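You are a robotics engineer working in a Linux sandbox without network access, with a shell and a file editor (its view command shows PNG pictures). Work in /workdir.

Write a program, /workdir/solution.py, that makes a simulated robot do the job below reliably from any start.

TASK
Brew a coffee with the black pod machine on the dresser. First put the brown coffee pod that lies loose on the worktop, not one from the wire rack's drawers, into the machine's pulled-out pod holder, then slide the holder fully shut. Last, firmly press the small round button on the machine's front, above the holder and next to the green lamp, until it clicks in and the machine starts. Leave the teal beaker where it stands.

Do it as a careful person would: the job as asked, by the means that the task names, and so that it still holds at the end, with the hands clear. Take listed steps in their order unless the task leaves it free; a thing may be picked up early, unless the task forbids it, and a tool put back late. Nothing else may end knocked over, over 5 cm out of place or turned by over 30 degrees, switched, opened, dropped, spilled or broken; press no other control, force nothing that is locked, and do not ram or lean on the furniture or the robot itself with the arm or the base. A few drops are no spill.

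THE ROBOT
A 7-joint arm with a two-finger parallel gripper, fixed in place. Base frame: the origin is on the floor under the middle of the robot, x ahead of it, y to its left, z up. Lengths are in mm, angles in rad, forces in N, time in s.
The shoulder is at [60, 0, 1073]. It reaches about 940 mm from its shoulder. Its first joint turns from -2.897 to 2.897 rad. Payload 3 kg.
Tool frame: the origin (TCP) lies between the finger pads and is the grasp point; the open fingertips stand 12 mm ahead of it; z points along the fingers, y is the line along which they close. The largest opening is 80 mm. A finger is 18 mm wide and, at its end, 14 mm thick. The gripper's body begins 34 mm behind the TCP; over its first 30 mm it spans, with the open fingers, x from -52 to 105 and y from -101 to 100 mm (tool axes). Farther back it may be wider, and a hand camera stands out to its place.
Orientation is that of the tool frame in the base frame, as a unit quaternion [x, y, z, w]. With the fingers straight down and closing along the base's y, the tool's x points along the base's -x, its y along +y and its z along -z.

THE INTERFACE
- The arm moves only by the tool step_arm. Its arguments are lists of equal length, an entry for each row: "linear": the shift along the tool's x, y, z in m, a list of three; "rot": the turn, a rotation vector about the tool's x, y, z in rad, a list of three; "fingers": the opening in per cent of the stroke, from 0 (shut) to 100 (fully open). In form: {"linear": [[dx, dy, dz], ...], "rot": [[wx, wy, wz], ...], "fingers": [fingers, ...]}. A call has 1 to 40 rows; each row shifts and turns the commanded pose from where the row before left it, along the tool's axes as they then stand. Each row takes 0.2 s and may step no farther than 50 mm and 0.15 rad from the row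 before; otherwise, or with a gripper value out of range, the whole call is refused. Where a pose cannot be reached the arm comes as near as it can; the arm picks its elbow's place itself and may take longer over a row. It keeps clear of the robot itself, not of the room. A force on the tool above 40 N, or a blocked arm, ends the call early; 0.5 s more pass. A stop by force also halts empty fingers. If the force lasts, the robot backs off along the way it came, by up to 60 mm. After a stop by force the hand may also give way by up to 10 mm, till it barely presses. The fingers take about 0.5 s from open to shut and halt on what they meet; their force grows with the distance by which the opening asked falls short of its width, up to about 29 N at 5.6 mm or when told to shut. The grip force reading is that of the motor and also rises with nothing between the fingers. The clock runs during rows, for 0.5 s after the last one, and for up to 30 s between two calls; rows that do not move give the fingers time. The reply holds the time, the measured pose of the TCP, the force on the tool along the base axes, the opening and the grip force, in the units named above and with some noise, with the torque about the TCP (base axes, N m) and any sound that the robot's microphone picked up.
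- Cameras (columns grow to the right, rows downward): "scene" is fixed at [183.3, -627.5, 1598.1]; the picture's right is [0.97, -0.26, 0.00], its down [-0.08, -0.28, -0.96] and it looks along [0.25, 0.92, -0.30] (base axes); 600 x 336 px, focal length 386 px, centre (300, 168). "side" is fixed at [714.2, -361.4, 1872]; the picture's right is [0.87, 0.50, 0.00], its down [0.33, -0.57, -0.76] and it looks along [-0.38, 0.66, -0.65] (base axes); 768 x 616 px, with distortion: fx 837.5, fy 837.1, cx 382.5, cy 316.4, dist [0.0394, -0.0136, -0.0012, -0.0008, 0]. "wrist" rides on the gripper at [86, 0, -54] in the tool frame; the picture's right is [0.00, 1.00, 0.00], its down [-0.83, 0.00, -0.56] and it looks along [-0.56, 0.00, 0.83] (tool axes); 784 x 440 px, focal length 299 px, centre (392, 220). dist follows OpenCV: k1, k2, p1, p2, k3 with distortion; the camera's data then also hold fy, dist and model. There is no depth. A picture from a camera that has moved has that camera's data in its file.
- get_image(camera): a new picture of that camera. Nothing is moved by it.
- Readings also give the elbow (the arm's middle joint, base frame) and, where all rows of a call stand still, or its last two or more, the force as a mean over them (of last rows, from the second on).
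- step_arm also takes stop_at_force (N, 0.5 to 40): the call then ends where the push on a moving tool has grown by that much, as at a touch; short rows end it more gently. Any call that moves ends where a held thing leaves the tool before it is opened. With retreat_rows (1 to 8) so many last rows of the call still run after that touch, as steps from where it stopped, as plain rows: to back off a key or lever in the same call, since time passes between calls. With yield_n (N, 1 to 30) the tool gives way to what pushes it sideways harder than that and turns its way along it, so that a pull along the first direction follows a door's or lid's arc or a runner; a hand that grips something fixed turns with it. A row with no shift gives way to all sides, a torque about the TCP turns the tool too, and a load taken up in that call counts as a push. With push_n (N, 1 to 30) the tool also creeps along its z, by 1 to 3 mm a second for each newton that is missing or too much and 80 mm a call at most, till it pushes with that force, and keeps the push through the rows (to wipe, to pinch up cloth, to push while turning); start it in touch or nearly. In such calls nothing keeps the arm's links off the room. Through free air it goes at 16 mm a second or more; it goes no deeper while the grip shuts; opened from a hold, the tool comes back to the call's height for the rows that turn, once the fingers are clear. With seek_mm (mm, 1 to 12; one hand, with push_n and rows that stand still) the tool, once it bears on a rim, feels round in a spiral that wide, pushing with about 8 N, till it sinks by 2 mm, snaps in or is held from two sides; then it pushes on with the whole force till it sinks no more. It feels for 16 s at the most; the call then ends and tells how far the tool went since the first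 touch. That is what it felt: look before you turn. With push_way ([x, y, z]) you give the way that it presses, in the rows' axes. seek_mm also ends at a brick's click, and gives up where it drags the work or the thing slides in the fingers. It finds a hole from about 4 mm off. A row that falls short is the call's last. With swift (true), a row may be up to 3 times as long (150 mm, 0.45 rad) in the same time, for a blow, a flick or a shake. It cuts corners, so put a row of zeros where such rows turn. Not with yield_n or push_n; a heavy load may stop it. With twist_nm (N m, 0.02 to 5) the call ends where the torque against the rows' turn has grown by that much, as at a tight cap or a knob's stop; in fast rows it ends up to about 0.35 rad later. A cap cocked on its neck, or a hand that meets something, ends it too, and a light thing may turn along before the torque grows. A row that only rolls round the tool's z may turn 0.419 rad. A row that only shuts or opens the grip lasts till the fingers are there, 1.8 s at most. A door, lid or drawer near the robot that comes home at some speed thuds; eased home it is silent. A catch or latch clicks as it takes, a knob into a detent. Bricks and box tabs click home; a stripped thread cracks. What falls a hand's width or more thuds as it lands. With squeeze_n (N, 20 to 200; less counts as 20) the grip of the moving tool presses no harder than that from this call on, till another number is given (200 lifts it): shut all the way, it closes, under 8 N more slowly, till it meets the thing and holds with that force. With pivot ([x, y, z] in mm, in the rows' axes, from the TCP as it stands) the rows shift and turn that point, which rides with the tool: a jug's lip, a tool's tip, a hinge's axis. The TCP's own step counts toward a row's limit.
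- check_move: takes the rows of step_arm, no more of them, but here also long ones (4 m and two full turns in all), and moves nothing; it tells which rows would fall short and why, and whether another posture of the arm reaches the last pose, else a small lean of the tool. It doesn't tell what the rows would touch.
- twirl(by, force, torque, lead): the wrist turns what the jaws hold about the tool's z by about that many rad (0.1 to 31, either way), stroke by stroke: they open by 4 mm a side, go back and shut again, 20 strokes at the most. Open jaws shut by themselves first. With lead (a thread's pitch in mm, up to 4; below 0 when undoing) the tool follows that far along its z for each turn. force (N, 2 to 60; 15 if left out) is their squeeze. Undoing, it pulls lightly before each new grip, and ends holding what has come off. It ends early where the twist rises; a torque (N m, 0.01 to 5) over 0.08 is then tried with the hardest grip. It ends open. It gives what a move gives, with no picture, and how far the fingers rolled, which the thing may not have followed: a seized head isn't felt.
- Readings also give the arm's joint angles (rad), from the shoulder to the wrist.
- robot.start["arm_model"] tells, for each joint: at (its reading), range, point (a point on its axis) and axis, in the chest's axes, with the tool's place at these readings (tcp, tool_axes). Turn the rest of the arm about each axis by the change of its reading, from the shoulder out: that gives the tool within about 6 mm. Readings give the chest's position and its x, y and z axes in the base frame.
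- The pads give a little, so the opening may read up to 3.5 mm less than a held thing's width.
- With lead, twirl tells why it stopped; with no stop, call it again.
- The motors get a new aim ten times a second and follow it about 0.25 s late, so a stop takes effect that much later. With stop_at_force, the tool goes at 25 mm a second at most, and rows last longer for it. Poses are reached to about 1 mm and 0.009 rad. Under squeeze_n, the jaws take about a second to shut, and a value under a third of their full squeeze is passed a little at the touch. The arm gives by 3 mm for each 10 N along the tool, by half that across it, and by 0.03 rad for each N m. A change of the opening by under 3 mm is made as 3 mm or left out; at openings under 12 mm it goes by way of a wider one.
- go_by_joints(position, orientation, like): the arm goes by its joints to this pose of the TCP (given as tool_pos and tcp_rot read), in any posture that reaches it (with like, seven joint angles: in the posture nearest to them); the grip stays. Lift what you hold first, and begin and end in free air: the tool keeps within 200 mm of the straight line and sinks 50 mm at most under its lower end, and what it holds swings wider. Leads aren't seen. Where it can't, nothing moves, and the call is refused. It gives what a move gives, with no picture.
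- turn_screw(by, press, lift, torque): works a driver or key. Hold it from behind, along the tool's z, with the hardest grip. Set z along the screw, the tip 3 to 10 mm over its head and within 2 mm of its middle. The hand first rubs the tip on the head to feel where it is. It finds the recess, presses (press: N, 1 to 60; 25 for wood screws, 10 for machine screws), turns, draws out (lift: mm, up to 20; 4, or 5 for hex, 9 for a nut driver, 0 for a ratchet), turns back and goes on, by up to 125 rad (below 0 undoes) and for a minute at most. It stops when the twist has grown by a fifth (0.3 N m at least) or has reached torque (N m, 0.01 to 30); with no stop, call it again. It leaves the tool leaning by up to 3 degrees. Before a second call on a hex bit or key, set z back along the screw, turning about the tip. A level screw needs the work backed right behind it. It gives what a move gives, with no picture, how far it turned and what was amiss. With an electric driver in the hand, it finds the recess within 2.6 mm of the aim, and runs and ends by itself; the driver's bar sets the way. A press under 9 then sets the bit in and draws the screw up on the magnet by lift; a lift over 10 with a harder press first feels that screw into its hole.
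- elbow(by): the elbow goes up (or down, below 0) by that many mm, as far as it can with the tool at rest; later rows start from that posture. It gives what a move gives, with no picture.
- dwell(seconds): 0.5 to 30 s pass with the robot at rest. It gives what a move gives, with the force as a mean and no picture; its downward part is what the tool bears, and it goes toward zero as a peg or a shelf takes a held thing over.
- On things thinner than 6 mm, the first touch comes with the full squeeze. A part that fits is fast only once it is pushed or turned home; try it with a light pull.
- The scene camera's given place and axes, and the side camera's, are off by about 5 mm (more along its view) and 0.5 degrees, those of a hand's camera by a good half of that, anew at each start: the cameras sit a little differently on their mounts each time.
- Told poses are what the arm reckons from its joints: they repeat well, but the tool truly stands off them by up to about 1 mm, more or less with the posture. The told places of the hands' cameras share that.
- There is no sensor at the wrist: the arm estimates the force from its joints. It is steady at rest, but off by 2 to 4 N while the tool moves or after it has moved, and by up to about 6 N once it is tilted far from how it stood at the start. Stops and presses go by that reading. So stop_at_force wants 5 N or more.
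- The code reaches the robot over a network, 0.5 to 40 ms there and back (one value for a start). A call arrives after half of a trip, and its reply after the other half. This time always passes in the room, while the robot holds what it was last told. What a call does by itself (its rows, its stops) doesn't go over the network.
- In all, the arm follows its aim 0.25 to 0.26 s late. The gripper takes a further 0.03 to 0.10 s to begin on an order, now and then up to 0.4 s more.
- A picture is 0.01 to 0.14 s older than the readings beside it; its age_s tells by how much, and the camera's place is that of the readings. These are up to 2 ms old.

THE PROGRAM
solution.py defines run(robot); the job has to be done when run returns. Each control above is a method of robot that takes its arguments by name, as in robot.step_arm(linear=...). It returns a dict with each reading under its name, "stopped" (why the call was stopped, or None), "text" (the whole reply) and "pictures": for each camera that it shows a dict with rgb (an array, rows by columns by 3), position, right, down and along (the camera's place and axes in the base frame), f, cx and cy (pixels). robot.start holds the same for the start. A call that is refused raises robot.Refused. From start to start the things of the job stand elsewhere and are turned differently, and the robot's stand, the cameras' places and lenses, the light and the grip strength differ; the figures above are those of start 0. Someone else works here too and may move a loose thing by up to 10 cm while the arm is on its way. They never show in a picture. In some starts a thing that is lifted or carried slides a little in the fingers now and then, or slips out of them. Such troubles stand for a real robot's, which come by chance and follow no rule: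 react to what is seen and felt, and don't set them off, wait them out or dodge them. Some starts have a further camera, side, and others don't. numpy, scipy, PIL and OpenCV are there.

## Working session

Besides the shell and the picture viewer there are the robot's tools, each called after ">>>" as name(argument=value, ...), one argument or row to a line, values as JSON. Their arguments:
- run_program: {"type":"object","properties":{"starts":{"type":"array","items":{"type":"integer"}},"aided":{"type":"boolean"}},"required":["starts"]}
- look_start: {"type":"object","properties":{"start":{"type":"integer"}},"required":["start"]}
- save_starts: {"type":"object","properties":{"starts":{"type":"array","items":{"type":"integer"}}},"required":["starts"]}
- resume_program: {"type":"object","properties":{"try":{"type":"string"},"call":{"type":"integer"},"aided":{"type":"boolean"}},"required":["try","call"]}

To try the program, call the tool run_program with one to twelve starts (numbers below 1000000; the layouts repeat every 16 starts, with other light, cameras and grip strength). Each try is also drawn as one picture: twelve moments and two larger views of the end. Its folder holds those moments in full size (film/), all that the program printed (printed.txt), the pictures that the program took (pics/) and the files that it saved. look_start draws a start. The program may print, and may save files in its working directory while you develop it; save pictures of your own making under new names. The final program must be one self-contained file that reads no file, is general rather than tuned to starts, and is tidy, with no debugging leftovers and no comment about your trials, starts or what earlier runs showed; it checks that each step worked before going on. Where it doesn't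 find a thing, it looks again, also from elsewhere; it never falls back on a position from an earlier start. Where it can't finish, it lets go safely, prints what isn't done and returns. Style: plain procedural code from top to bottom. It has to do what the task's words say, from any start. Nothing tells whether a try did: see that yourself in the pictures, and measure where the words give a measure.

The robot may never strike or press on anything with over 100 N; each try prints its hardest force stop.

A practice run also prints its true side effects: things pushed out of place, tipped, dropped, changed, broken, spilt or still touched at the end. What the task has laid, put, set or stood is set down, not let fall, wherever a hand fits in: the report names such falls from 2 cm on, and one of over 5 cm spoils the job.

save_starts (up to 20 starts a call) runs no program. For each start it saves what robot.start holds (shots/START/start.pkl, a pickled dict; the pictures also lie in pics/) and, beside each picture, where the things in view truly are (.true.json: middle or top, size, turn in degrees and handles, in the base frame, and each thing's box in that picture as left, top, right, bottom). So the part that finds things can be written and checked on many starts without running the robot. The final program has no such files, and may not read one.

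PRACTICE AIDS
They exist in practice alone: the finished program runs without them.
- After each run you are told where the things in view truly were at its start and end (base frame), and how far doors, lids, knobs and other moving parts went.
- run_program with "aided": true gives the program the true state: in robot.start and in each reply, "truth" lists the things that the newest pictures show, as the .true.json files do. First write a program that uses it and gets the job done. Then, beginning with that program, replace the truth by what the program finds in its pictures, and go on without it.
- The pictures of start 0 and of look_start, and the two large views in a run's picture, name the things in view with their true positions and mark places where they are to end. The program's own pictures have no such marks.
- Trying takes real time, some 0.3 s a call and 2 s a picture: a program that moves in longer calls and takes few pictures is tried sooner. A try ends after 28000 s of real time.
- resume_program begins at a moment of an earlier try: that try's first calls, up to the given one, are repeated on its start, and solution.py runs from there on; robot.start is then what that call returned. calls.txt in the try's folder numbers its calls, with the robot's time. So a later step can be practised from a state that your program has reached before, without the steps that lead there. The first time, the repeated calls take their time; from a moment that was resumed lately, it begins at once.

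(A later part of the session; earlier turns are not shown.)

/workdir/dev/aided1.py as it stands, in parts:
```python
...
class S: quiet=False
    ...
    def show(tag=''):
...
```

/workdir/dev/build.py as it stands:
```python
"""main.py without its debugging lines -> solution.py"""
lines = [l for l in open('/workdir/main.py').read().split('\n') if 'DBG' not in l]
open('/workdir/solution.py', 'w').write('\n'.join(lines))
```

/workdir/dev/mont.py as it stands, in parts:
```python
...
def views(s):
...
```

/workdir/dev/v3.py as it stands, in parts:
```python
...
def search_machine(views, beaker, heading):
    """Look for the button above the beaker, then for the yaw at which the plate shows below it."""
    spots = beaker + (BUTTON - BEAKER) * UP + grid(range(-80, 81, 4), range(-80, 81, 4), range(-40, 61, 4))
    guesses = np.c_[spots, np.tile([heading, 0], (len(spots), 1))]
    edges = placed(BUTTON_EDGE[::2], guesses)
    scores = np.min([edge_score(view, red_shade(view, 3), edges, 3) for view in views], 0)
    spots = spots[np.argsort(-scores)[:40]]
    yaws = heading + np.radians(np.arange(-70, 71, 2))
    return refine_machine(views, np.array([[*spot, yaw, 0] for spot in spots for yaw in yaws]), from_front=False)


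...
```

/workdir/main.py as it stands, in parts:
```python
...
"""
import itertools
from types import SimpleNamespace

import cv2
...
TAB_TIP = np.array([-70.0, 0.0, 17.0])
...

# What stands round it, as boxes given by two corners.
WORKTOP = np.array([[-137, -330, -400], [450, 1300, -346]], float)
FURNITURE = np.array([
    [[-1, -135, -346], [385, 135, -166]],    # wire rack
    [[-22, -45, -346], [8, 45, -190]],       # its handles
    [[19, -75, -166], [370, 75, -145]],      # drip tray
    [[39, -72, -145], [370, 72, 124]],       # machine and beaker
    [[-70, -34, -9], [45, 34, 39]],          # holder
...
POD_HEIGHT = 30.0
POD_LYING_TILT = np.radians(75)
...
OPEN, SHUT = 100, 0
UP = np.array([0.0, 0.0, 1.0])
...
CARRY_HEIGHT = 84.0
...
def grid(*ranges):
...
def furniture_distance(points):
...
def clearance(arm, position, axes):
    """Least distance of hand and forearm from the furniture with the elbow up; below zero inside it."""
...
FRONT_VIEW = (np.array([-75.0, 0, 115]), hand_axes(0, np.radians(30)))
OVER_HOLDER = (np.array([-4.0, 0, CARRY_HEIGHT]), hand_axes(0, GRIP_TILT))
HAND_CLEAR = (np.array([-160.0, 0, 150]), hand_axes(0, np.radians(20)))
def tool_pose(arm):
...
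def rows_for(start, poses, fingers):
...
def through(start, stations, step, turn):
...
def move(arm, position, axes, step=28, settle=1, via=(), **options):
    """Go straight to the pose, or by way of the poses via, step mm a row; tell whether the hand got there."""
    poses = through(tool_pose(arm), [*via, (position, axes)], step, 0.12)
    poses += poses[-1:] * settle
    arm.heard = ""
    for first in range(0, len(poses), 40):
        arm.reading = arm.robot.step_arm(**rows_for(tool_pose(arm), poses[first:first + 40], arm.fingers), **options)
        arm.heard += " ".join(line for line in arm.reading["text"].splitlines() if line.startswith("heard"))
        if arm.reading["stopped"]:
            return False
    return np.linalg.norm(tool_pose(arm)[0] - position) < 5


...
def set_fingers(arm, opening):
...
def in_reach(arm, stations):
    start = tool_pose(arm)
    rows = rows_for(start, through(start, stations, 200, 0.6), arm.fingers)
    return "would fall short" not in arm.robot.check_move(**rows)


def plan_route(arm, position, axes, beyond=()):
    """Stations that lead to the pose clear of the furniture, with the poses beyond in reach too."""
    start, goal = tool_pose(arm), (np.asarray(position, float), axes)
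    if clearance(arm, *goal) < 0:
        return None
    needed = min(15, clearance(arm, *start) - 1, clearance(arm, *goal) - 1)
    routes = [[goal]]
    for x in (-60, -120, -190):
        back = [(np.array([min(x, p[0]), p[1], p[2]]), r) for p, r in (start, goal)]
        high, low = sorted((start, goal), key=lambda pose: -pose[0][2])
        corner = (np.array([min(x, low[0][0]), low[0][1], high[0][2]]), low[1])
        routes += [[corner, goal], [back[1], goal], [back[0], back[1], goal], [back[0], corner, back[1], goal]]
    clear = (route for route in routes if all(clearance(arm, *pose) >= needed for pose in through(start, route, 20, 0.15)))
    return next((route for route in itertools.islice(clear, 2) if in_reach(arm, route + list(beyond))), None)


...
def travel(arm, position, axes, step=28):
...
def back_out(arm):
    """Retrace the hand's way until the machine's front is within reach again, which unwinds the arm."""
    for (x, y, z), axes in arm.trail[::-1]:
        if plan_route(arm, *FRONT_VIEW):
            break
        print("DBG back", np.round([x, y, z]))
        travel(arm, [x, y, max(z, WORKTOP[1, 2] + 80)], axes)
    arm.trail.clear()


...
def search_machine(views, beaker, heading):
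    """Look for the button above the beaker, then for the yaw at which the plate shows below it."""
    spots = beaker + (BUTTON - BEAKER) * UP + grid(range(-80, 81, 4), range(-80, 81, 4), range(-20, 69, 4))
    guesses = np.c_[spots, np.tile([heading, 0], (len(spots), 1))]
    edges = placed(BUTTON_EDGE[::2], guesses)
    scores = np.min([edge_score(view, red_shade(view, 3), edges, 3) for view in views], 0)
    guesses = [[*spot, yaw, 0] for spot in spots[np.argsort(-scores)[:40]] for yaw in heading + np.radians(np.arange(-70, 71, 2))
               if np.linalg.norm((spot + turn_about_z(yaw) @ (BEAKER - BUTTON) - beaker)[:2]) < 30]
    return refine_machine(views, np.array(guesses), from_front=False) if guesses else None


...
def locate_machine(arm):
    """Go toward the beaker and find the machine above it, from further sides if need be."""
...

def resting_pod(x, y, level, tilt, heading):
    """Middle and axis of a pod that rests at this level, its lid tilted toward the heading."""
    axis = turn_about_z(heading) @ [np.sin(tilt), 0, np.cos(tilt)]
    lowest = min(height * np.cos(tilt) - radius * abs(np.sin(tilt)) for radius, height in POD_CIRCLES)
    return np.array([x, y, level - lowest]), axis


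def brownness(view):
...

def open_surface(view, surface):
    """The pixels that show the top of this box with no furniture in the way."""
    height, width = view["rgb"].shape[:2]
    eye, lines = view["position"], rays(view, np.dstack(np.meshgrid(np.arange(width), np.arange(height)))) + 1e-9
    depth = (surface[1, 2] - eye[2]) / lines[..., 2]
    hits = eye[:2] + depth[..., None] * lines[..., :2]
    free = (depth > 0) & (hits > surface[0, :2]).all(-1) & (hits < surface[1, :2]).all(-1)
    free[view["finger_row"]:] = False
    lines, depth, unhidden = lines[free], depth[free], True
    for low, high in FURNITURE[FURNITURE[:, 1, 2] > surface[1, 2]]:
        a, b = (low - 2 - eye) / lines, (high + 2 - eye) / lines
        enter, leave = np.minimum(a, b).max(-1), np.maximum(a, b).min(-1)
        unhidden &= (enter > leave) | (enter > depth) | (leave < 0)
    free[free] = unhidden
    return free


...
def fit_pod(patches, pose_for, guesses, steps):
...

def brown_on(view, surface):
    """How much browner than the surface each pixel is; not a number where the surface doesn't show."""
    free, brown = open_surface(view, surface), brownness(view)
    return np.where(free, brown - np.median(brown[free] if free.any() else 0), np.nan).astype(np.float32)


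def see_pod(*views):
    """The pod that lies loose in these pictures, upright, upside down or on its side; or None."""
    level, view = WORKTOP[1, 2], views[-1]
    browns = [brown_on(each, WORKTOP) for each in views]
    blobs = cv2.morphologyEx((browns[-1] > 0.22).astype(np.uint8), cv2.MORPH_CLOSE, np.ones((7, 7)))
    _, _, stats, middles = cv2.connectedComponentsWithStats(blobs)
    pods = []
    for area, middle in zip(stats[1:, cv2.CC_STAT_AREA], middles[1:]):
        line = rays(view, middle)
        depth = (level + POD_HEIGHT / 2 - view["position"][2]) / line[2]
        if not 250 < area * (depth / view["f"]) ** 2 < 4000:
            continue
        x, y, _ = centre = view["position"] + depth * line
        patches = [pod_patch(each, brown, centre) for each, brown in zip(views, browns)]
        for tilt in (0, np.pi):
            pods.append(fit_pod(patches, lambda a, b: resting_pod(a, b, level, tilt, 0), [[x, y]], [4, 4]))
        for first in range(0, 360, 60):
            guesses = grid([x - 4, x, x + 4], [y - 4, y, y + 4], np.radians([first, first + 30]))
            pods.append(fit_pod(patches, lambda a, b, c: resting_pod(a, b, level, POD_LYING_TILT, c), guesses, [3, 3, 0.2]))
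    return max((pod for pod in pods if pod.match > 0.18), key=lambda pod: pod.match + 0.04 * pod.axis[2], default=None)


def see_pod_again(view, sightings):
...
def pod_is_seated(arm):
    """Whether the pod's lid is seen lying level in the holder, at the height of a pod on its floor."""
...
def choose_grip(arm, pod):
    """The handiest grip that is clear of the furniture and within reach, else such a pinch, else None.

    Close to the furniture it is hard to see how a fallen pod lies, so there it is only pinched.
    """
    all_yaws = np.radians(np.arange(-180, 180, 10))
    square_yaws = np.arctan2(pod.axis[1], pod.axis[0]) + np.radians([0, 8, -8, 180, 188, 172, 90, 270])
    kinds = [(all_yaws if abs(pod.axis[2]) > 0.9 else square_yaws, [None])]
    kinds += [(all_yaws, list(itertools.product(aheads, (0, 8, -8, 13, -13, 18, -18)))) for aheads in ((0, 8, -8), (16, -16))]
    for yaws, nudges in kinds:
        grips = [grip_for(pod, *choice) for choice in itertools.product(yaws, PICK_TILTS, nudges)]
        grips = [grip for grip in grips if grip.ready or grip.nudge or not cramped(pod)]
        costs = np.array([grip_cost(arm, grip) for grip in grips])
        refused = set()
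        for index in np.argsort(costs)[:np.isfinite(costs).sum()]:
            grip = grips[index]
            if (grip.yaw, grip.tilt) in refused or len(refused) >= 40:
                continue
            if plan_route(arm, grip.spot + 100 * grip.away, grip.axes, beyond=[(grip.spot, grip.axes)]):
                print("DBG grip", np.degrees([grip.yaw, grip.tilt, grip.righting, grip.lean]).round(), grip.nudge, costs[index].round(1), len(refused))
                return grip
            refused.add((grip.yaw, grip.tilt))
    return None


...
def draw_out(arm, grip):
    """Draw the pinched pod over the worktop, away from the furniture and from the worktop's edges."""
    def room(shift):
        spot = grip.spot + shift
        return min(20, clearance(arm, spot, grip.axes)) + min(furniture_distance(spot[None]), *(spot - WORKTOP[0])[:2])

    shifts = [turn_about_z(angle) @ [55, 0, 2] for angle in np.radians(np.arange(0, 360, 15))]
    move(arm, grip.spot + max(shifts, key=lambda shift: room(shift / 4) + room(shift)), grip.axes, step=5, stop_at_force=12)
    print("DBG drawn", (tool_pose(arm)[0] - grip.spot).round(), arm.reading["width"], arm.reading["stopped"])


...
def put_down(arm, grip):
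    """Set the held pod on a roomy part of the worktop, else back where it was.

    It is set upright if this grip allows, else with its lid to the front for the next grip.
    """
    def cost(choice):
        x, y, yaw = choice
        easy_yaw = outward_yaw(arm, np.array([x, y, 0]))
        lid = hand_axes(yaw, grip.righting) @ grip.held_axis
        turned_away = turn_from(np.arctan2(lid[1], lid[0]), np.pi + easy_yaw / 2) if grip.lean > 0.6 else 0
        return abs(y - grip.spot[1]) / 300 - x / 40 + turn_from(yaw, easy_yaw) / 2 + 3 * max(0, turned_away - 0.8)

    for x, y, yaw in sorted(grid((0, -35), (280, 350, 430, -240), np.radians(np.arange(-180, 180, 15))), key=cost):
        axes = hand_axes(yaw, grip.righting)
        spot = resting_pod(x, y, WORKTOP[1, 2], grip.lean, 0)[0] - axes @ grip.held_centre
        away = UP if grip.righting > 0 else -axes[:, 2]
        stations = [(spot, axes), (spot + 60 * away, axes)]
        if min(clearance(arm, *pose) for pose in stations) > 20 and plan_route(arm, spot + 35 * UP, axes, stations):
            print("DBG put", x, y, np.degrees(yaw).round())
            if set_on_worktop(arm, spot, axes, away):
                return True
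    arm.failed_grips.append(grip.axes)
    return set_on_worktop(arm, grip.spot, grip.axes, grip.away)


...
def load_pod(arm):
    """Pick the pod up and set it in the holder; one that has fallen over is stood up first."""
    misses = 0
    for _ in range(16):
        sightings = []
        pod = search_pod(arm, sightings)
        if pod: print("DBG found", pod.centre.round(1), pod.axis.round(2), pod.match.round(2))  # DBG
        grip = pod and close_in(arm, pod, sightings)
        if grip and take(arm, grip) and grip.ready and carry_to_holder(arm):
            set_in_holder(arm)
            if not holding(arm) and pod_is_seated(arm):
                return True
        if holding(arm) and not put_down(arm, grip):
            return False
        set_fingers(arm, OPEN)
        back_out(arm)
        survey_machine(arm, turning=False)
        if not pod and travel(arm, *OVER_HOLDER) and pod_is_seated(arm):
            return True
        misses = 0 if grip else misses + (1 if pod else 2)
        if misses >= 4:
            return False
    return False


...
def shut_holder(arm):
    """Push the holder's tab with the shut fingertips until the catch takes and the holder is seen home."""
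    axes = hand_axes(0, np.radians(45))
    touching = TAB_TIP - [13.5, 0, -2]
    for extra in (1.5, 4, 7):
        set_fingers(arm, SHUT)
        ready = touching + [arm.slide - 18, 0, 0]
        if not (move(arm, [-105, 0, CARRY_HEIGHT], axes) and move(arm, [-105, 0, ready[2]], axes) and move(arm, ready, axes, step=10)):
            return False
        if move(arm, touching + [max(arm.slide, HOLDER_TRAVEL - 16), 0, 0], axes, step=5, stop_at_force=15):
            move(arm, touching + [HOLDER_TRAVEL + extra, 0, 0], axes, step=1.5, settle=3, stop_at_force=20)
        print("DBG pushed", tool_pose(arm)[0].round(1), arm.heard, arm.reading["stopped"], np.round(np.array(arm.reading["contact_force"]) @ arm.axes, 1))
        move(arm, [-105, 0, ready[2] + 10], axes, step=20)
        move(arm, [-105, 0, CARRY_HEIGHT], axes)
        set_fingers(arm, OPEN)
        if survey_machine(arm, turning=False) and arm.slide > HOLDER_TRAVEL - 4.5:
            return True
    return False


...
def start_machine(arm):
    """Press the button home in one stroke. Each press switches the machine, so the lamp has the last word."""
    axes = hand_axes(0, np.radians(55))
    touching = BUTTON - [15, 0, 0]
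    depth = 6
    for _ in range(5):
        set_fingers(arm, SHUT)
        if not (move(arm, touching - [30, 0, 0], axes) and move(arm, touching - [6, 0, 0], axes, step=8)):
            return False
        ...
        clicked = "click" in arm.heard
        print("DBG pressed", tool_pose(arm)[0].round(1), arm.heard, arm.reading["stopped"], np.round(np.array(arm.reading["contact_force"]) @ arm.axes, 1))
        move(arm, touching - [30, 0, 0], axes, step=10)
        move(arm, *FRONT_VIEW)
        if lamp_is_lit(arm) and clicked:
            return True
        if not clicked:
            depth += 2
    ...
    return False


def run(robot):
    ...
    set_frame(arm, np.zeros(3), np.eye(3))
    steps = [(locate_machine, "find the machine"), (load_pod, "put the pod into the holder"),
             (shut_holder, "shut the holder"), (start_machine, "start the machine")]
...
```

```bash
cd /workdir && python3 - <<'EOF'
s=open('main.py').read()
def rep(a,b):
    global s
    assert s.count(a)==1,(s.count(a),a)
    s=s.replace(a,b)
rep('''    return "would fall short" not in arm.robot.check_move(**rows)
''','''    try:
        return "would fall short" not in arm.robot.check_move(**rows)
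    except arm.robot.Refused:
        return False
''')
rep('''        arm.reading = arm.robot.step_arm(**rows_for(tool_pose(arm), poses[first:first + 40], arm.fingers), **options)
''','''        rows = rows_for(tool_pose(arm), poses[first:first + 40], arm.fingers)
        try:
            arm.reading = arm.robot.step_arm(**rows, **options)
        except arm.robot.Refused:
            return False
''')
rep('''    clear = (route for route in routes if all(clearance(arm, *pose) >= needed for pose in through(start, route, 20, 0.15)))
''','''    clear = (route for route in routes
             if all(clearance(arm, *pose) >= needed for pose in through(start, route, 20, 0.15)))
''')
rep('''    guesses = [[*spot, yaw, 0] for spot in spots[np.argsort(-scores)[:40]] for yaw in heading + np.radians(np.arange(-70, 71, 2))
''','''    yaws = heading + np.radians(np.arange(-70, 71, 2))
    guesses = [[*spot, yaw, 0] for spot in spots[np.argsort(-scores)[:40]] for yaw in yaws
''')
rep('''        for tilt in (0, np.pi):
            pods.append(fit_pod(patches, lambda a, b: resting_pod(a, b, level, tilt, 0), [[x, y]], [4, 4]))
        for first in range(0, 360, 60):
            guesses = grid([x - 4, x, x + 4], [y - 4, y, y + 4], np.radians([first, first + 30]))
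            pods.append(fit_pod(patches, lambda a, b, c: resting_pod(a, b, level, POD_LYING_TILT, c), guesses, [3, 3, 0.2]))
    return max((pod for pod in pods if pod.match > 0.18), key=lambda pod: pod.match + 0.04 * pod.axis[2], default=None)
''','''        for tilt in (0, np.pi):
            pods.append(fit_pod(patches, partial(resting_pod, tilt), [[x, y]], [4, 4]))
        for first in range(0, 360, 60):
            guesses = grid([x - 4, x, x + 4], [y - 4, y, y + 4], np.radians([first, first + 30]))
            pods.append(fit_pod(patches, partial(resting_pod, POD_LYING_TILT), guesses, [3, 3, 0.2]))
    pods = [pod for pod in pods if pod.match > 0.18]
    return max(pods, key=lambda pod: pod.match + 0.04 * pod.axis[2], default=None)
''')
rep('''def resting_pod(x, y, level, tilt, heading):
    """Middle and axis of a pod that rests at this level, its lid tilted toward the heading."""
''','''def resting_pod(tilt, x, y, heading=0):
    """Middle and axis of a pod that rests on the worktop, its lid tilted toward the heading."""
''')
rep('''np.array([x, y, level - lowest]), axis''','''np.array([x, y, WORKTOP_LEVEL - lowest]), axis''')
rep('''resting_pod(x, y, WORKTOP[1, 2], grip.lean, 0)[0]''','''resting_pod(grip.lean, x, y)[0]''')
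rep('''import itertools
''','''import itertools
from functools import partial
''')
rep('''WORKTOP = np.array([[-137, -330, -400], [450, 1300, -346]], float)
''','''WORKTOP_LEVEL = -346.0
WORKTOP_CORNERS = np.array([[-137, -330], [450, 1300]], float)
''')
rep('''# What stands round it, as boxes given by two corners.
WORKTOP_LEVEL = -346.0
WORKTOP_CORNERS = np.array([[-137, -330], [450, 1300]], float)
''','''# The dresser it stands on, and what is in the way there, as boxes given by two corners.
WORKTOP_LEVEL = -346.0
WORKTOP_CORNERS = np.array([[-137, -330], [450, 1300]], float)
''')
rep('''def open_surface(view, surface):
    """The pixels that show the top of this box with no furniture in the way."""
''','''def open_worktop(view):
    """The pixels that show the worktop with no furniture in the way."""
''')
rep('''(surface[1, 2] - eye[2]) / lines[..., 2]''','''(WORKTOP_LEVEL - eye[2]) / lines[..., 2]''')
rep('''(hits > surface[0, :2]).all(-1) & (hits < surface[1, :2]).all(-1)''','''(hits > WORKTOP_CORNERS[0]).all(-1) & (hits < WORKTOP_CORNERS[1]).all(-1)''')
rep('''in FURNITURE[FURNITURE[:, 1, 2] > surface[1, 2]]:''','''in FURNITURE:''')
rep('''def brown_on(view, surface):
    """How much browner than the surface each pixel is; not a number where the surface doesn't show."""
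    free, brown = open_surface(view, surface), brownness(view)
''','''def brown_on_worktop(view):
    """How much browner than the worktop each pixel is; not a number where the worktop doesn't show."""
    free, brown = open_worktop(view), brownness(view)
''')
rep('''    level, view = WORKTOP[1, 2], views[-1]
    browns = [brown_on(each, WORKTOP) for each in views]
''','''    view = views[-1]
    browns = [brown_on_worktop(each) for each in views]
''')
rep('''depth = (level + POD_HEIGHT / 2''','''depth = (WORKTOP_LEVEL + POD_HEIGHT / 2''')
rep('''        return min(20, clearance(arm, spot, grip.axes)) + min(furniture_distance(spot[None]), *(spot - WORKTOP[0])[:2])
''','''        pod_room = min(furniture_distance(spot[None]), *(spot[:2] - WORKTOP_CORNERS[0]))
        return pod_room + min(20, clearance(arm, spot, grip.axes))
''')
s=s.replace('WORKTOP[1, 2]','WORKTOP_LEVEL')
rep('''    kinds = [(all_yaws if abs(pod.axis[2]) > 0.9 else square_yaws, [None])]
    kinds += [(all_yaws, list(itertools.product(aheads, (0, 8, -8, 13, -13, 18, -18)))) for aheads in ((0, 8, -8), (16, -16))]
''','''    asides = (0, 8, -8, 13, -13, 18, -18)
    kinds = [(all_yaws if abs(pod.axis[2]) > 0.9 else square_yaws, [None]),
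             (all_yaws, itertools.product((0, 8, -8), asides)),
             (all_yaws, itertools.product((16, -16), asides))]
''')
rep('''    move(arm, grip.spot + max(shifts, key=lambda shift: room(shift / 4) + room(shift)), grip.axes, step=5, stop_at_force=12)
''','''    best = max(shifts, key=lambda shift: room(shift / 4) + room(shift))
    move(arm, grip.spot + best, grip.axes, step=5, stop_at_force=12)
''')
rep('''    touching = TAB_TIP - [13.5, 0, -2]
    for extra in (1.5, 4, 7):
        set_fingers(arm, SHUT)
        ready = touching + [arm.slide - 18, 0, 0]
        if not (move(arm, [-105, 0, CARRY_HEIGHT], axes) and move(arm, [-105, 0, ready[2]], axes) and move(arm, ready, axes, step=10)):
            return False
''','''    touching = TAB_TIP - [13.5, 0, -2]
    above, before = np.array([[-105, 0, CARRY_HEIGHT], [-105, 0, touching[2]]])
    for extra in (1.5, 4, 7):
        set_fingers(arm, SHUT)
        ready = touching + [arm.slide - 18, 0, 0]
        if not (move(arm, above, axes) and move(arm, before, axes) and move(arm, ready, axes, step=10)):
            return False
''')
rep('''        move(arm, [-105, 0, ready[2] + 10], axes, step=20)
        move(arm, [-105, 0, CARRY_HEIGHT], axes)
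''','''        move(arm, before + 10 * UP, axes, step=20)
        move(arm, above, axes)
''')
rep('''        move(arm, touching - [30, 0, 0], axes, step=10)
        move(arm, *FRONT_VIEW)
        if lamp_is_lit''','''        move(arm, touching - [30, 0, 0], axes, step=10)
        if not move(arm, *FRONT_VIEW):
            return False
        if lamp_is_lit''')
rep('''        if not pod and travel(arm, *OVER_HOLDER) and pod_is_seated(arm):
            return True
        misses = 0 if grip else misses + (1 if pod else 2)
        if misses >= 4:
            return False
''','''        if not pod and travel(arm, *OVER_HOLDER) and pod_is_seated(arm):
            return True
        misses = 0 if grip else misses + 1
        if misses == 4:
            return False
''')
a=s.index('    steps = [(locate_machine')
s=s[:a]+'''    if not locate_machine(arm):
        print("Not done: the machine wasn't found, so pod, holder and button are as they were.")
        return
    if not load_pod(arm):
        print("Not done: the pod isn't in the holder, the holder isn't shut and the machine isn't started.")
    elif not shut_holder(arm):
        print("Not done: the holder isn't shut and the machine isn't started.")
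    elif not start_machine(arm):
        print("Not done: the machine isn't started.")
    else:
        print("The coffee is brewing.")
    travel(arm, *HAND_CLEAR)
'''
open('main.py','w').write(s)
EOF
grep -n "WORKTOP\b\|surface\|level" main.py | cut -c1-140; python3 dev/build.py; awk 'length>120{print FILENAME": "FNR": "length}' solution.py; cat main.py dev/drop.py > solution.py; python3 -m py_compile solution.py
```

```text
104:def box_surface(low, high, step=14):
109:HAND_POINTS = np.concatenate([box_surface(*box) for box in HAND_BOXES])
615:    """Whether the pod's lid is seen lying level in the holder, at the height of a pod on its floor."""
```

>>> run_program(
  starts=[501,503,505,506],
  aided=true,
)

```text
start 501: the program ran to its end; ended at 496 s after 598 calls; force stops 0; side effects: coffee pod h7 on the floor; coffee pod h7 was dropped, not set down; picture: runs/036_start501/film.png
truly, at the start (base frame, mm): coffee pod middle [831.0, 216.0, 925.0], turned -130.0 degrees; coffee machine holder top [528.0, -146.0, 1256.0], turned 135.0 degrees; pod holder middle [519.0, -137.0, 1268.0], slid to 85.0 (shut 0.0, open 85.0); coffee button middle [536.0, -196.0, 1344.0], slid to -0.0 (shut 0.0, open 3.0)
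truly, at the end (base frame, mm): coffee machine holder top [528.0, -146.0, 1256.0], turned 135.0 degrees; pod holder middle [519.0, -137.0, 1268.0], slid to 85.0 (shut 0.0, open 85.0); coffee button middle [536.0, -196.0, 1344.0], slid to -0.0 (shut 0.0, open 3.0); espresso beaker middle [587.0, -205.0, 1154.0], turned 135.0 degrees; pod coffee machine middle [665.0, -283.0, 1235.0], turned -135.0 degrees; coffee pod middle [566.0, -184.0, 1022.0], turned 135.0 degrees; coffee pod middle [516.0, -233.0, 1022.0], turned 135.0 degrees
truly, parts that move: pod holder slides from 0 (shut) to 85 (open) mm: 85 at the start, 85 to 85 on the way, 85 at the end; coffee button slides from 0 (shut) to 3 (open) mm: -0 at the start, -0 to -0 on the way, -0 at the end; upper pod drawer slides from 0 (shut) to 200 (open) mm: 0 at the start, 0 to 0 on the way, 0 at the end; battery drawer slides from 0 (shut) to 394 (open) mm: 0 at the start, 0 to 0 on the way, 0 at the end; clothes peg drawer slides from 0 (shut) to 205 (open) mm: 0 at the start, 0 to 0 on the way, 0 at the end; tea light drawer slides from 0 (shut) to 205 (open) mm: 0 at the start, 0 to 0 on the way, 0 at the end; lower pod drawer slides from 0 (shut) to 200 (open) mm: 0 at the start, 0 to 0 on the way, 0 at the end; teaspoon drawer slides from 0 (shut) to 394 (open) mm: 0 at the start, 0 to 0 on the way, 0 at the end
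  0.  ] 0.05
DBG machine [ 39.64 -30.    88.05   0.    -1.01] [0.81 0.77]
DBG seated [12.98  2.    0.  ] 0.06
DBG machine [ 39.6  -30.07  87.7    0.    -0.86] [0.8  0.76]
DBG seated [12.14  1.    0.  ] 0.05
DBG machine [ 39.03 -30.09  88.23   0.    -0.21] [0.81 0.78]
DBG seated [12.79  2.    0.  ] 0.08
Not done: the pod isn't in the holder, the holder isn't shut and the machine isn't started.




























































































































































































































































































































































































































































































































































































































































































































                                                                                                                                                                                                                                                                                                                                                                                                                                                                                                                                                                                                                                                                                                                                                                                                                                                                                                                                                                                                                                                                                                                                                                                                                                                                                                                                                        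                                                                                                END

start 503: the program ran to its end; ended at 276 s after 293 calls; force stops 0; side effects: coffee pod h7 on the floor; picture: runs/036_start503/film.png
truly, at the start (base frame, mm): coffee pod middle [658.0, 83.0, 925.0], turned 46.0 degrees; coffee machine holder top [626.0, -280.0, 1256.0], turned 180.0 degrees; pod holder middle [614.0, -280.0, 1268.0], slid to 85.0 (shut 0.0, open 85.0); coffee button middle [667.0, -310.0, 1344.0], slid to -0.0 (shut 0.0, open 3.0)
truly, at the end (base frame, mm): coffee pod middle [-267.0, 994.0, 15.0], turned 1.0 degrees; pod holder middle [614.0, -280.0, 1268.0], slid to 85.0 (shut 0.0, open 85.0); coffee button middle [667.0, -310.0, 1344.0], slid to -0.0 (shut 0.0, open 3.0); espresso beaker middle [710.0, -280.0, 1154.0], turned 180.0 degrees; pod coffee machine middle [820.0, -280.0, 1235.0], turned -90.0 degrees; mug middle [876.0, -240.0, 1536.0], turned -84.0 degrees; mug middle [873.0, -378.0, 1536.0], turned -93.0 degrees; coffee pod middle [680.0, -280.0, 1022.0], turned -180.0 degrees; coffee pod middle [680.0, -350.0, 1022.0], turned -180.0 degrees
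truly, parts that move: pod holder slides from 0 (shut) to 85 (open) mm: 85 at the start, 85 to 85 on the way, 85 at the end; coffee button slides from 0 (shut) to 3 (open) mm: -0 at the start, -0 to -0 on the way, -0 at the end; upper pod drawer slides from 0 (shut) to 200 (open) mm: 0 at the start, 0 to 0 on the way, 0 at the end; tea light drawer slides from 0 (shut) to 205 (open) mm: 0 at the start, 0 to 0 on the way, 0 at the end; battery drawer slides from 0 (shut) to 394 (open) mm: 0 at the start, 0 to 0 on the way, 0 at the end; clothes peg drawer slides from 0 (shut) to 205 (open) mm: 0 at the start, 0 to 0 on the way, 0 at the end; lower pod drawer slides from 0 (shut) to 200 (open) mm: 0 at the start, 0 to 0 on the way, 0 at the end; cork drawer slides from 0 (shut) to 205 (open) mm: 0 at the start, 0 to 0 on the way, 0 at the end
  0.  ] 0.04
DBG machine [ 39.29 -30.18  88.14   0.    -0.12] [0.79 0.76]
DBG seated [10.88  1.    0.  ] 0.04
DBG machine [ 39.99 -30.07  87.79   0.    -0.54] [0.79 0.76]
DBG seated [10.46  1.    0.  ] 0.04
DBG machine [ 39.32 -30.09  88.04   0.    -0.44] [0.79 0.76]
DBG seated [11.56  2.    0.  ] 0.04
Not done: the pod isn't in the holder, the holder isn't shut and the machine isn't started.




























































































































































































































































































































































































































































































































































































































































































































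                                                                                                                                                                                                                                                                                                                                                                                                                                                                                                                                                                                                                                                                                                                                                                                                                                                                                                                                                                                                                                                                                                                                                                                                                                                                                                                                                                                                                                                        END

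start 505: the program ran to its end; ended at 357 s after 1089 calls; force stops 0; side effects: none; picture: runs/036_start505/film.png
truly, at the start (base frame, mm): coffee pod middle [781.0, -238.0, 925.0], turned 70.0 degrees; coffee machine holder top [527.0, -499.0, 1256.0], turned 135.0 degrees; pod holder middle [519.0, -490.0, 1268.0], slid to 85.0 (shut 0.0, open 85.0); coffee button middle [536.0, -550.0, 1344.0], slid to -0.0 (shut 0.0, open 3.0)
truly, at the end (base frame, mm): coffee pod middle [1077.0, 100.0, 925.0], turned 14.0 degrees; coffee machine holder top [528.0, -499.0, 1256.0], turned 135.0 degrees; pod holder middle [519.0, -490.0, 1268.0], slid to 85.0 (shut 0.0, open 85.0); coffee button middle [536.0, -550.0, 1344.0], slid to -0.0 (shut 0.0, open 3.0); espresso beaker middle [587.0, -559.0, 1154.0], turned 135.0 degrees; pod coffee machine middle [665.0, -636.0, 1235.0], turned -135.0 degrees; mug middle [732.0, -648.0, 1536.0], turned -129.0 degrees; mug middle [633.0, -743.0, 1536.0], turned -138.0 degrees; coffee pod middle [566.0, -537.0, 1022.0], turned 135.0 degrees; coffee pod middle [516.0, -587.0, 1022.0], turned 135.0 degrees
truly, parts that move: pod holder slides from 0 (shut) to 85 (open) mm: 85 at the start, 85 to 85 on the way, 85 at the end; coffee button slides from 0 (shut) to 3 (open) mm: -0 at the start, -0 to -0 on the way, -0 at the end; upper pod drawer slides from 0 (shut) to 200 (open) mm: 0 at the start, 0 to 0 on the way, 0 at the end; tea light drawer slides from 0 (shut) to 205 (open) mm: 0 at the start, 0 to 0 on the way, 0 at the end; battery drawer slides from 0 (shut) to 394 (open) mm: 0 at the start, 0 to 0 on the way, 0 at the end; clothes peg drawer slides from 0 (shut) to 205 (open) mm: 0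 at the start, 0 to 0 on the way, 0 at the end
331. ] [0. 0. 1.] 0.82
DBG machine [ 39.66 -30.09  88.05   0.     0.04] [0.83 0.72]
DBG found [ -33.2  806.4 -331. ] [0. 0. 1.] 0.84
DBG machine [ 39.99 -30.    87.95   0.     0.  ] [0.83 0.72]
DBG found [ -33.5  806.8 -331. ] [0. 0. 1.] 0.82
DBG machine [ 39.24 -30.    88.05   0.     0.19] [0.83 0.73]
Not done: the pod isn't in the holder, the holder isn't shut and the machine isn't started.




























































































































































































































































































































































































































































































































































































































































































































                                                                                                                                                                                                                                                                                                                                                                                                                                                                                                                                                                                                                                                                                                                                                                                                                                                                                                                                                                                                                                                                                                                                                                                                                                                                                                         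                                                                                                                                               END

start 506: the program ran to its end; ended at 486 s after 563 calls; force stops 0; side effects: coffee pod h7 on the floor; coffee pod h7 was dropped, not set down; picture: runs/036_start506/film.png
truly, at the start (base frame, mm): coffee pod middle [739.0, 284.0, 925.0], turned 151.0 degrees; coffee machine holder top [726.0, -30.0, 1256.0], turned 180.0 degrees; pod holder middle [714.0, -30.0, 1268.0], slid to 85.0 (shut 0.0, open 85.0); coffee button middle [767.0, -60.0, 1344.0], slid to -0.0 (shut 0.0, open 3.0)
truly, at the end (base frame, mm): coffee machine holder top [726.0, -30.0, 1256.0], turned 180.0 degrees; pod holder middle [714.0, -30.0, 1268.0], slid to 85.0 (shut 0.0, open 85.0); coffee button middle [767.0, -60.0, 1344.0], slid to -0.0 (shut 0.0, open 3.0); espresso beaker middle [810.0, -30.0, 1154.0], turned 180.0 degrees; pod coffee machine middle [920.0, -30.0, 1235.0], turned -90.0 degrees; mug middle [976.0, 10.0, 1536.0], turned -84.0 degrees; mug middle [973.0, -129.0, 1536.0], turned -93.0 degrees; coffee pod middle [780.0, -30.0, 1022.0], turned 180.0 degrees; coffee pod middle [780.0, -100.0, 1022.0], turned 180.0 degrees
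truly, parts that move: pod holder slides from 0 (shut) to 85 (open) mm: 85 at the start, 85 to 85 on the way, 85 at the end; coffee button slides from 0 (shut) to 3 (open) mm: -0 at the start, -0 to -0 on the way, -0 at the end; upper pod drawer slides from 0 (shut) to 200 (open) mm: 0 at the start, 0 to 0 on the way, -0 at the end; tea light drawer slides from 0 (shut) to 205 (open) mm: 0 at the start, 0 to 0 on the way, 0 at the end; battery drawer slides from 0 (shut) to 394 (open) mm: 0 at the start, 0 to 0 on the way, 0 at the end; clothes peg drawer slides from 0 (shut) to 205 (open) mm: 0 at the start, 0 to 0 on the way, 0 at the end; lower pod drawer slides from 0 (shut) to 200 (open) mm: 0 at the start, 0 to 0 on the way, 0 at the end; right china cupboard door turns from 0 (shut) to 100 (open) degrees: 0 at the start, 0 to 0 on the way, 0 at the end
  0.  ] 0.05
DBG machine [ 39.5  -30.28  87.96   0.     0.93] [0.81 0.72]
DBG seated [14.93  2.    0.  ] 0.06
DBG machine [ 40.1  -29.9   88.14   0.     0.56] [0.81 0.75]
DBG seated [13.56  1.    0.  ] 0.05
DBG machine [ 39.1  -29.93  87.88   0.     1.02] [0.81 0.75]
DBG seated [15.02  1.    0.  ] 0.05
Not done: the pod isn't in the holder, the holder isn't shut and the machine isn't started.




























































































































































































































































































































































































































































































































































































































































































































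                                                                                                                                                                                                                                                                                                                                                                                                                                                                                                                                                                                                                                                                                                                                                                                                                                                                                                                                                                                                                                                                                                                                                                                                                                                                                                                                                                                                                                                        END
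```

```bash
cd /workdir; for s in 501 503 505 506; do echo == $s; grep -E "DROP|found|grip|width|carry|failed|stopped|put|drawn" runs/036_start$s/printed.txt | sed 's/DBG //' | cut -c1-90 | head -32; done
```

```text
== 501
found [ -36.2  468.7 -331. ] [0. 0. 1.] 0.89
grip [30. 25. 25.  0.] None 0.0 0
width 44.8
DROP [-28.0, 105.0, 84.0] [([-21.0, 102.0, -331.0], 0)]
carry ended 20 84.0 [-29.  60.  84.] 79.8 None
found [ -14.9  101.4 -331. ] [0. 0. 1.] 0.29
grip [-180.  -60.  -48.   12.] (8, -8) 6.8 0
width 44.8
drawn [-48.  28.   1.] 44.8 None
found [ -65.2  138.3 -331. ] [0. 0. 1.] 1.07
grip [ 0. 25. 25.  0.] None 0.4 0
width 44.8
DROP [-28.0, 150.0, 84.0] [([36.0, 199.0, -331.0], 180)]
carry ended 20 84.0 [-29. 104.  83.] 79.8 None
found [  40.2  198.4 -331. ] [ 0.  0. -1.] 0.66
grip [130. -60.  25.  95.] None 12.2 0
width 36.8
put -35.0 350.0 -165.0
found [ -27.1  336.7 -327.1] [-0.88 -0.4   0.26] 0.93
grip [ 23.  25. -48.   2.] None 3.2 0
width 44.5
put 0.0 350.0 135.0
found [   1.1  347.9 -331. ] [0. 0. 1.] 0.86
grip [30. 25. 25.  0.] None 0.1 0
width 44.2
DROP [-28.0, 82.0, 84.0] [([-98.0, -514.0, -1241.0], 180)]
carry ended 20 84.0 [-21.  40.  84.] 80.0 None
== 503
found [  33.   359.6 -331. ] [0. 0. 1.] 0.79
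grip [ 0. 25. 25.  0.] None 0.1 0
grip [10. 25. 25.  0.] None 0.1 0
width 44.2
DROP [4.0, 250.0, 84.0] [([52.0, 290.0, -327.0], 75)]
carry ended 20 84.0 [  20.  300. -180.] 0.0 None
found [  54.   286.6 -327.1] [ 0.9  -0.35  0.26] 0.63
grip [-19.  25.  25.  75.] None 8.6 0
width 44.2
put 0.0 430.0 150.0
found [   3.8  431.3 -327.1] [-0.66  0.71  0.26] 0.5
grip [320.  25. -48.   2.] None 4.0 0
width 44.2
put 0.0 430.0 105.0
travel failed [  -0.  432. -280.] stopped in row 13: the held thing left the tool; the com
== 505
found [  -3.4  361.9 -331. ] [0. 0. 1.] 0.93
grip [10. 25. 25.  0.] None 0.1 0
grip [10. 25. 25.  0.] None 0.1 0
width 44.3
DROP [-12.0, 20.0, 84.0] [([-34.0, 813.0, -331.0], 0)]
carry ended 20 0 [-6.  1. 85.] 79.9 None
found [ -33.   807.4 -331. ] [0. 0. 1.] 0.82
found [ -32.5  807.2 -331. ] [0. 0. 1.] 0.82
found [ -33.2  806.4 -331. ] [0. 0. 1.] 0.84
found [ -33.5  806.8 -331. ] [0. 0. 1.] 0.82
== 506
found [  14.7  311.  -331. ] [0. 0. 1.] 0.92
grip [10. 25. 25.  0.] None 0.0 0
width 44.4
DROP [20.0, 300.0, 2.0] [([111.0, 321.0, -330.0], 180)]
carry ended 20 84.0 [ 20. 300.  57.] 79.4 None
found [ 108.9  318.2 -331. ] [ 0.  0. -1.] 0.71
grip [160. -60.  25.  95.] (8, 0) 3.5 0
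width 38.9
drawn [-54.   0.   2.] 38.9 None
found [  43.1  312.6 -327.1] [0.64 0.72 0.26] 0.66
grip [ 10.  25. -48. 107.] None 10.5 0
grip [-30.  25. -48. 107.] None 11.1 0
width 41.3
put -35.0 280.0 90.0
found [ -37.9  292.9 -327.1] [ 0.1  -0.96  0.26] 0.82
grip [ 94.  12. -48.  15.] None 5.5 0
width 44.4
put 0.0 280.0 105.0
found [   0.9  285.2 -331. ] [0. 0. 1.] 0.9
grip [10. 25. 25.  0.] None 0.0 0
width 44.4
DROP [-28.0, 60.0, 84.0] [([-117.0, 1261.0, -1236.0], 75)]
carry ended 20 84.0 [-13.  18.  83.] 79.9 None
```

```bash
cd /workdir && grep -n "travel failed" runs/036_start503/printed.txt | cut -c1-400; grep -nE "put|down|width|carry" runs/036_start503/printed.txt | cut -c1-100; awk '{print $1,$2,$4}' runs/036_start503/calls.txt | sed -n 88,135p | tr '\n' ';'
```

```text
26:DBG travel failed [  -0.  432. -280.] stopped in row 13: the held thing left the tool; the commanded pose is now the measured one [  -3.  436. -278.]
10:DBG width 44.2
12:DBG carry ended 20 84.0 [  20.  300. -180.] 0.0 None
17:DBG width 44.2
18:DBG put 0.0 430.0 150.0
19:DBG down [0.2 0.  0.5] 44.2
24:DBG width 44.2
25:DBG put 0.0 430.0 105.0
27:DBG down [-3.   4.8 37.2] 0.0
88 98.6 get_image;89 98.7 check_move;90 100.4 step_arm;91 100.4 get_image;92 100.4 check_move;93 102.0 step_arm;94 102.0 get_image;95 102.2 check_move;96 104.6 step_arm;97 104.6 get_image;98 105.1 check_move;99 108.8 step_arm;100 110.0 elbow;101 110.0 get_image;102 111.8 check_move;103 111.8 check_move;104 113.7 step_arm;105 114.5 elbow;106 114.6 get_image;107 117.8 check_move;108 119.3 step_arm;109 120.8 elbow;110 120.9 get_image;111 124.3 step_arm;112 126.4 step_arm;113 128.0 step_arm;114 129.7 step_arm;115 129.8 check_move;116 129.8 check_move;117 133.0 step_arm;118 134.6 step_arm;119 136.5 step_arm;120 137.6 step_arm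;121 137.7 check_move;122 137.8 check_move;123 142.8 step_arm;124 142.8 get_image;125 142.8 check_move;126 144.6 step_arm;127 145.4 elbow;128 145.4 get_image;129 145.5 check_move;130 147.0 step_arm;131 147.8 elbow;132 147.8 get_image;133 148.1 check_move;134 150.4 step_arm;135 150.5 get_image;
```

```bash
cd /workdir && ls runs/036_start503/film runs/036_start503/pics | tr '\n' ' ' | cut -c1-900; python3 - <<'EOF'
import cv2, numpy as np
ims=[cv2.imread(f'/workdir/runs/036_start503/pics/{n}_wrist.png') for n in ('101','106','110','124')]
ims=[cv2.resize(i,(588,330)) for i in ims]
cv2.imwrite('/workdir/c1.png',np.vstack([np.hstack(ims[:2]),np.hstack(ims[2:])]))
EOF
```

```text
runs/036_start503/film: 00_0s.png 01_21s.png 02_37s.png 03_49s.png 04_67s.png 05_87s.png 06_118s.png 07_143s.png 08_171s.png 09_203s.png 10_240s.png 11_276s.png  runs/036_start503/pics: 000_scene.json 000_scene.png 000_side.json 000_side.png 000_wrist.json 000_wrist.png 003_wrist.json 003_wrist.png 006_wrist.json 006_wrist.png 009_wrist.json 009_wrist.png 013_wrist.json 013_wrist.png 017_wrist.json 017_wrist.png 020_wrist.json 020_wrist.png 025_wrist.json 025_wrist.png 028_wrist.json 028_wrist.png 033_wrist.json 033_wrist.png 036_wrist.json 036_wrist.png 049_scene.json 049_scene.png 050_side.json 050_side.png 056_wrist.json 056_wrist.png 060_wrist.json 060_wrist.png 065_wrist.json 065_wrist.png 068_wrist.json 068_wrist.png 072_wrist.json 072_wrist.png 076_wrist.json 076_wrist.png 080_wrist.json 080_wrist.png 103_wrist.json 103_wrist.png 106_wrist.json 106_wrist.png 109_wrist.json 109_wri[ WARN:0@0.013] global loadsave.cpp:275 findDecoder imread_('/workdir/runs/036_start503/pics/101_wrist.png'): can't open/read file: check file path/integrity
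[ WARN:0@0.033] global loadsave.cpp:275 findDecoder imread_('/workdir/runs/036_start503/pics/110_wrist.png'): can't open/read file: check file path/integrity
[ WARN:0@0.033] global loadsave.cpp:275 findDecoder imread_('/workdir/runs/036_start503/pics/124_wrist.png'): can't open/read file: check file path/integrity
Traceback (most recent call last):
  File "<stdin>", line 3, in <module>
cv2.error: OpenCV(4.12.0) /io/opencv/modules/imgproc/src/resize.cpp:4208: error: (-215:Assertion failed) !ssize.empty() in function 'resize'
```

View /workdir/c1.png

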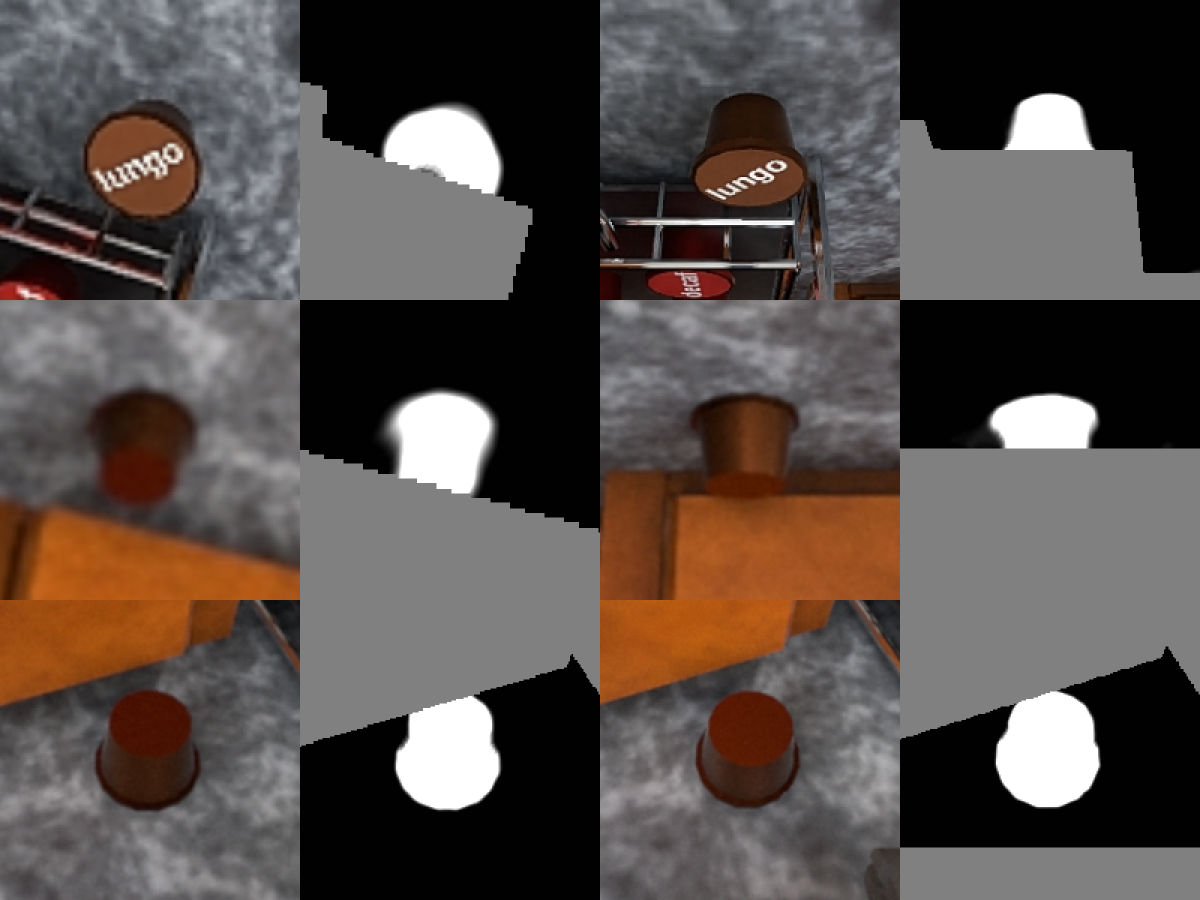

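```bash
cd /workdir && ls runs/036_start503/pics | grep png | tr '\n' ' ' | sed 's/_wrist.png//g' | cut -c150-500; python3 - <<'EOF'
import cv2, numpy as np, glob
fs=sorted(glob.glob('/workdir/runs/036_start503/pics/*_wrist.png'))
fs=[f for f in fs if 120<=int(f.split('/')[-1][:3])<=150][:4]
print(fs)
ims=[cv2.resize(cv2.imread(f),(500,280)) for f in fs]
cv2.imwrite('/workdir/c2.png',np.vstack([np.hstack(ims[:2]),np.hstack(ims[2:])]))
EOF
```

```text
 128 145 149 153 157 160 163 166 170 173 177 183 187 191 195 199 202 205 208 212 216 220 226 230 234 238 241 245 248 251 254 259 263 269 273 277 280 283 286 289 293 297 300 304 309 313 318 322 
['/workdir/runs/036_start503/pics/123_wrist.png', '/workdir/runs/036_start503/pics/128_wrist.png', '/workdir/runs/036_start503/pics/145_wrist.png', '/workdir/runs/036_start503/pics/149_wrist.png']
```

View /workdir/c2.png

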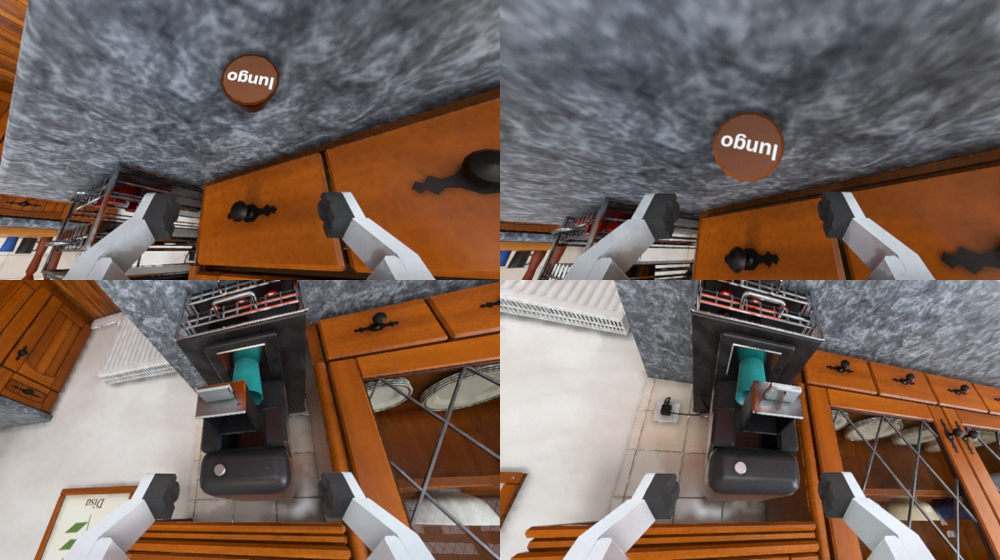

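```bash
cd /workdir && cat > solution.py <<'EOF'
import numpy as np
def run(robot):
    print(robot.start["tool_pos"], robot.start["stopped"], robot.start["width"], robot.start["time"])
    for i in range(8):
        r = robot.get_image(camera=("scene", "side", "wrist")[i % 3])
        print(r["time"], [((np.array(t["centre"]) - [626, -280, 1256]).tolist(), t.get("tilt")) for t in r.get("truth", []) if t["name"] == "coffee pod" and t["centre"][2] < 1000])
        robot.dwell(seconds=0.5)
EOF
```

```text
(no output)
```

>>> resume_program(
  try="036_start503",
  call=117,
  aided=true,
)

```text
start 503: the program crashed; ended at 133 s after 1 calls; force stops 0; side effects: coffee pod h7 on the floor; picture: runs/037_start503/film.png
truly, at the start (base frame, mm): coffee pod middle [658.0, 83.0, 925.0], turned 46.0 degrees; coffee machine holder top [626.0, -280.0, 1256.0], turned 180.0 degrees; pod holder middle [614.0, -280.0, 1268.0], slid to 85.0 (shut 0.0, open 85.0); coffee button middle [667.0, -310.0, 1344.0], slid to -0.0 (shut 0.0, open 3.0)
truly, at the end (base frame, mm): coffee pod middle [469.0, 84.0, 910.0], turned -166.0 degrees; pod holder middle [614.0, -280.0, 1268.0], slid to 85.0 (shut 0.0, open 85.0); coffee button middle [667.0, -310.0, 1344.0], slid to -0.0 (shut 0.0, open 3.0); battery drawer middle [705.0, 175.0, 764.0], slid to 0.0 (shut 0.0, open 394.0); clothes peg drawer middle [878.0, 283.0, 984.0], slid to 0.0 (shut 0.0, open 205.0); tea light drawer middle [878.0, 28.0, 984.0], slid to 0.0 (shut 0.0, open 205.0); saucer middle [903.0, 38.0, 1105.0], turned -86.0 degrees; saucer middle [903.0, 38.0, 1111.0], turned -85.0 degrees; saucer middle [903.0, 38.0, 1118.0], turned -84.0 degrees; saucer middle [903.0, 38.0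, 1124.0], turned -82.0 degrees; cake plate middle [928.0, 253.0, 1105.0], turned -87.0 degrees; cake plate middle [928.0, 253.0, 1111.0], turned -85.0 degrees; cake plate middle [928.0, 253.0, 1116.0], turned -84.0 degrees; cake plate middle [928.0, 253.0, 1122.0], turned -83.0 degrees; coffee pod middle [680.0, -210.0, 939.0], turned -180.0 degrees; coffee pod middle [750.0, -210.0, 939.0], turned -180.0 degrees
truly, parts that move: pod holder slides from 0 (shut) to 85 (open) mm: 85 at the start, 85 to 85 on the way, 85 at the end; coffee button slides from 0 (shut) to 3 (open) mm: -0 at the start, -0 to -0 on the way, -0 at the end; upper pod drawer slides from 0 (shut) to 200 (open) mm: 0 at the start, 0 to 0 on the way, 0 at the end; tea light drawer slides from 0 (shut) to 205 (open) mm: 0 at the start, 0 to 0 on the way, 0 at the end; battery drawer slides from 0 (shut) to 394 (open) mm: 0 at the start, 0 to 0 on the way, 0 at the end; clothes peg drawer slides from 0 (shut) to 205 (open) mm: 0 at the start, 0 to 0 on the way, 0 at the end; lower pod drawer slides from 0 (shut) to 200 (open) mm: 0 at the start, 0 to 0 on the way, 0 at the end
[622.2, 156.1, 978.7] stopped in row 13: the held thing left the tool; the commanded pose is now the measured one 0.0 133.0
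Traceback (most recent call last):
  File "solution.py", line 6, in run
    print(r["time"], [((np.array(t["centre"]) - [626, -280, 1256]).tolist(), t.get("tilt")) for t in r.get("truth", []) if t["name"] == "coffee pod" and t["centre"][2] < 1000])
          ~^^^^^^^^
KeyError: 'time'
```

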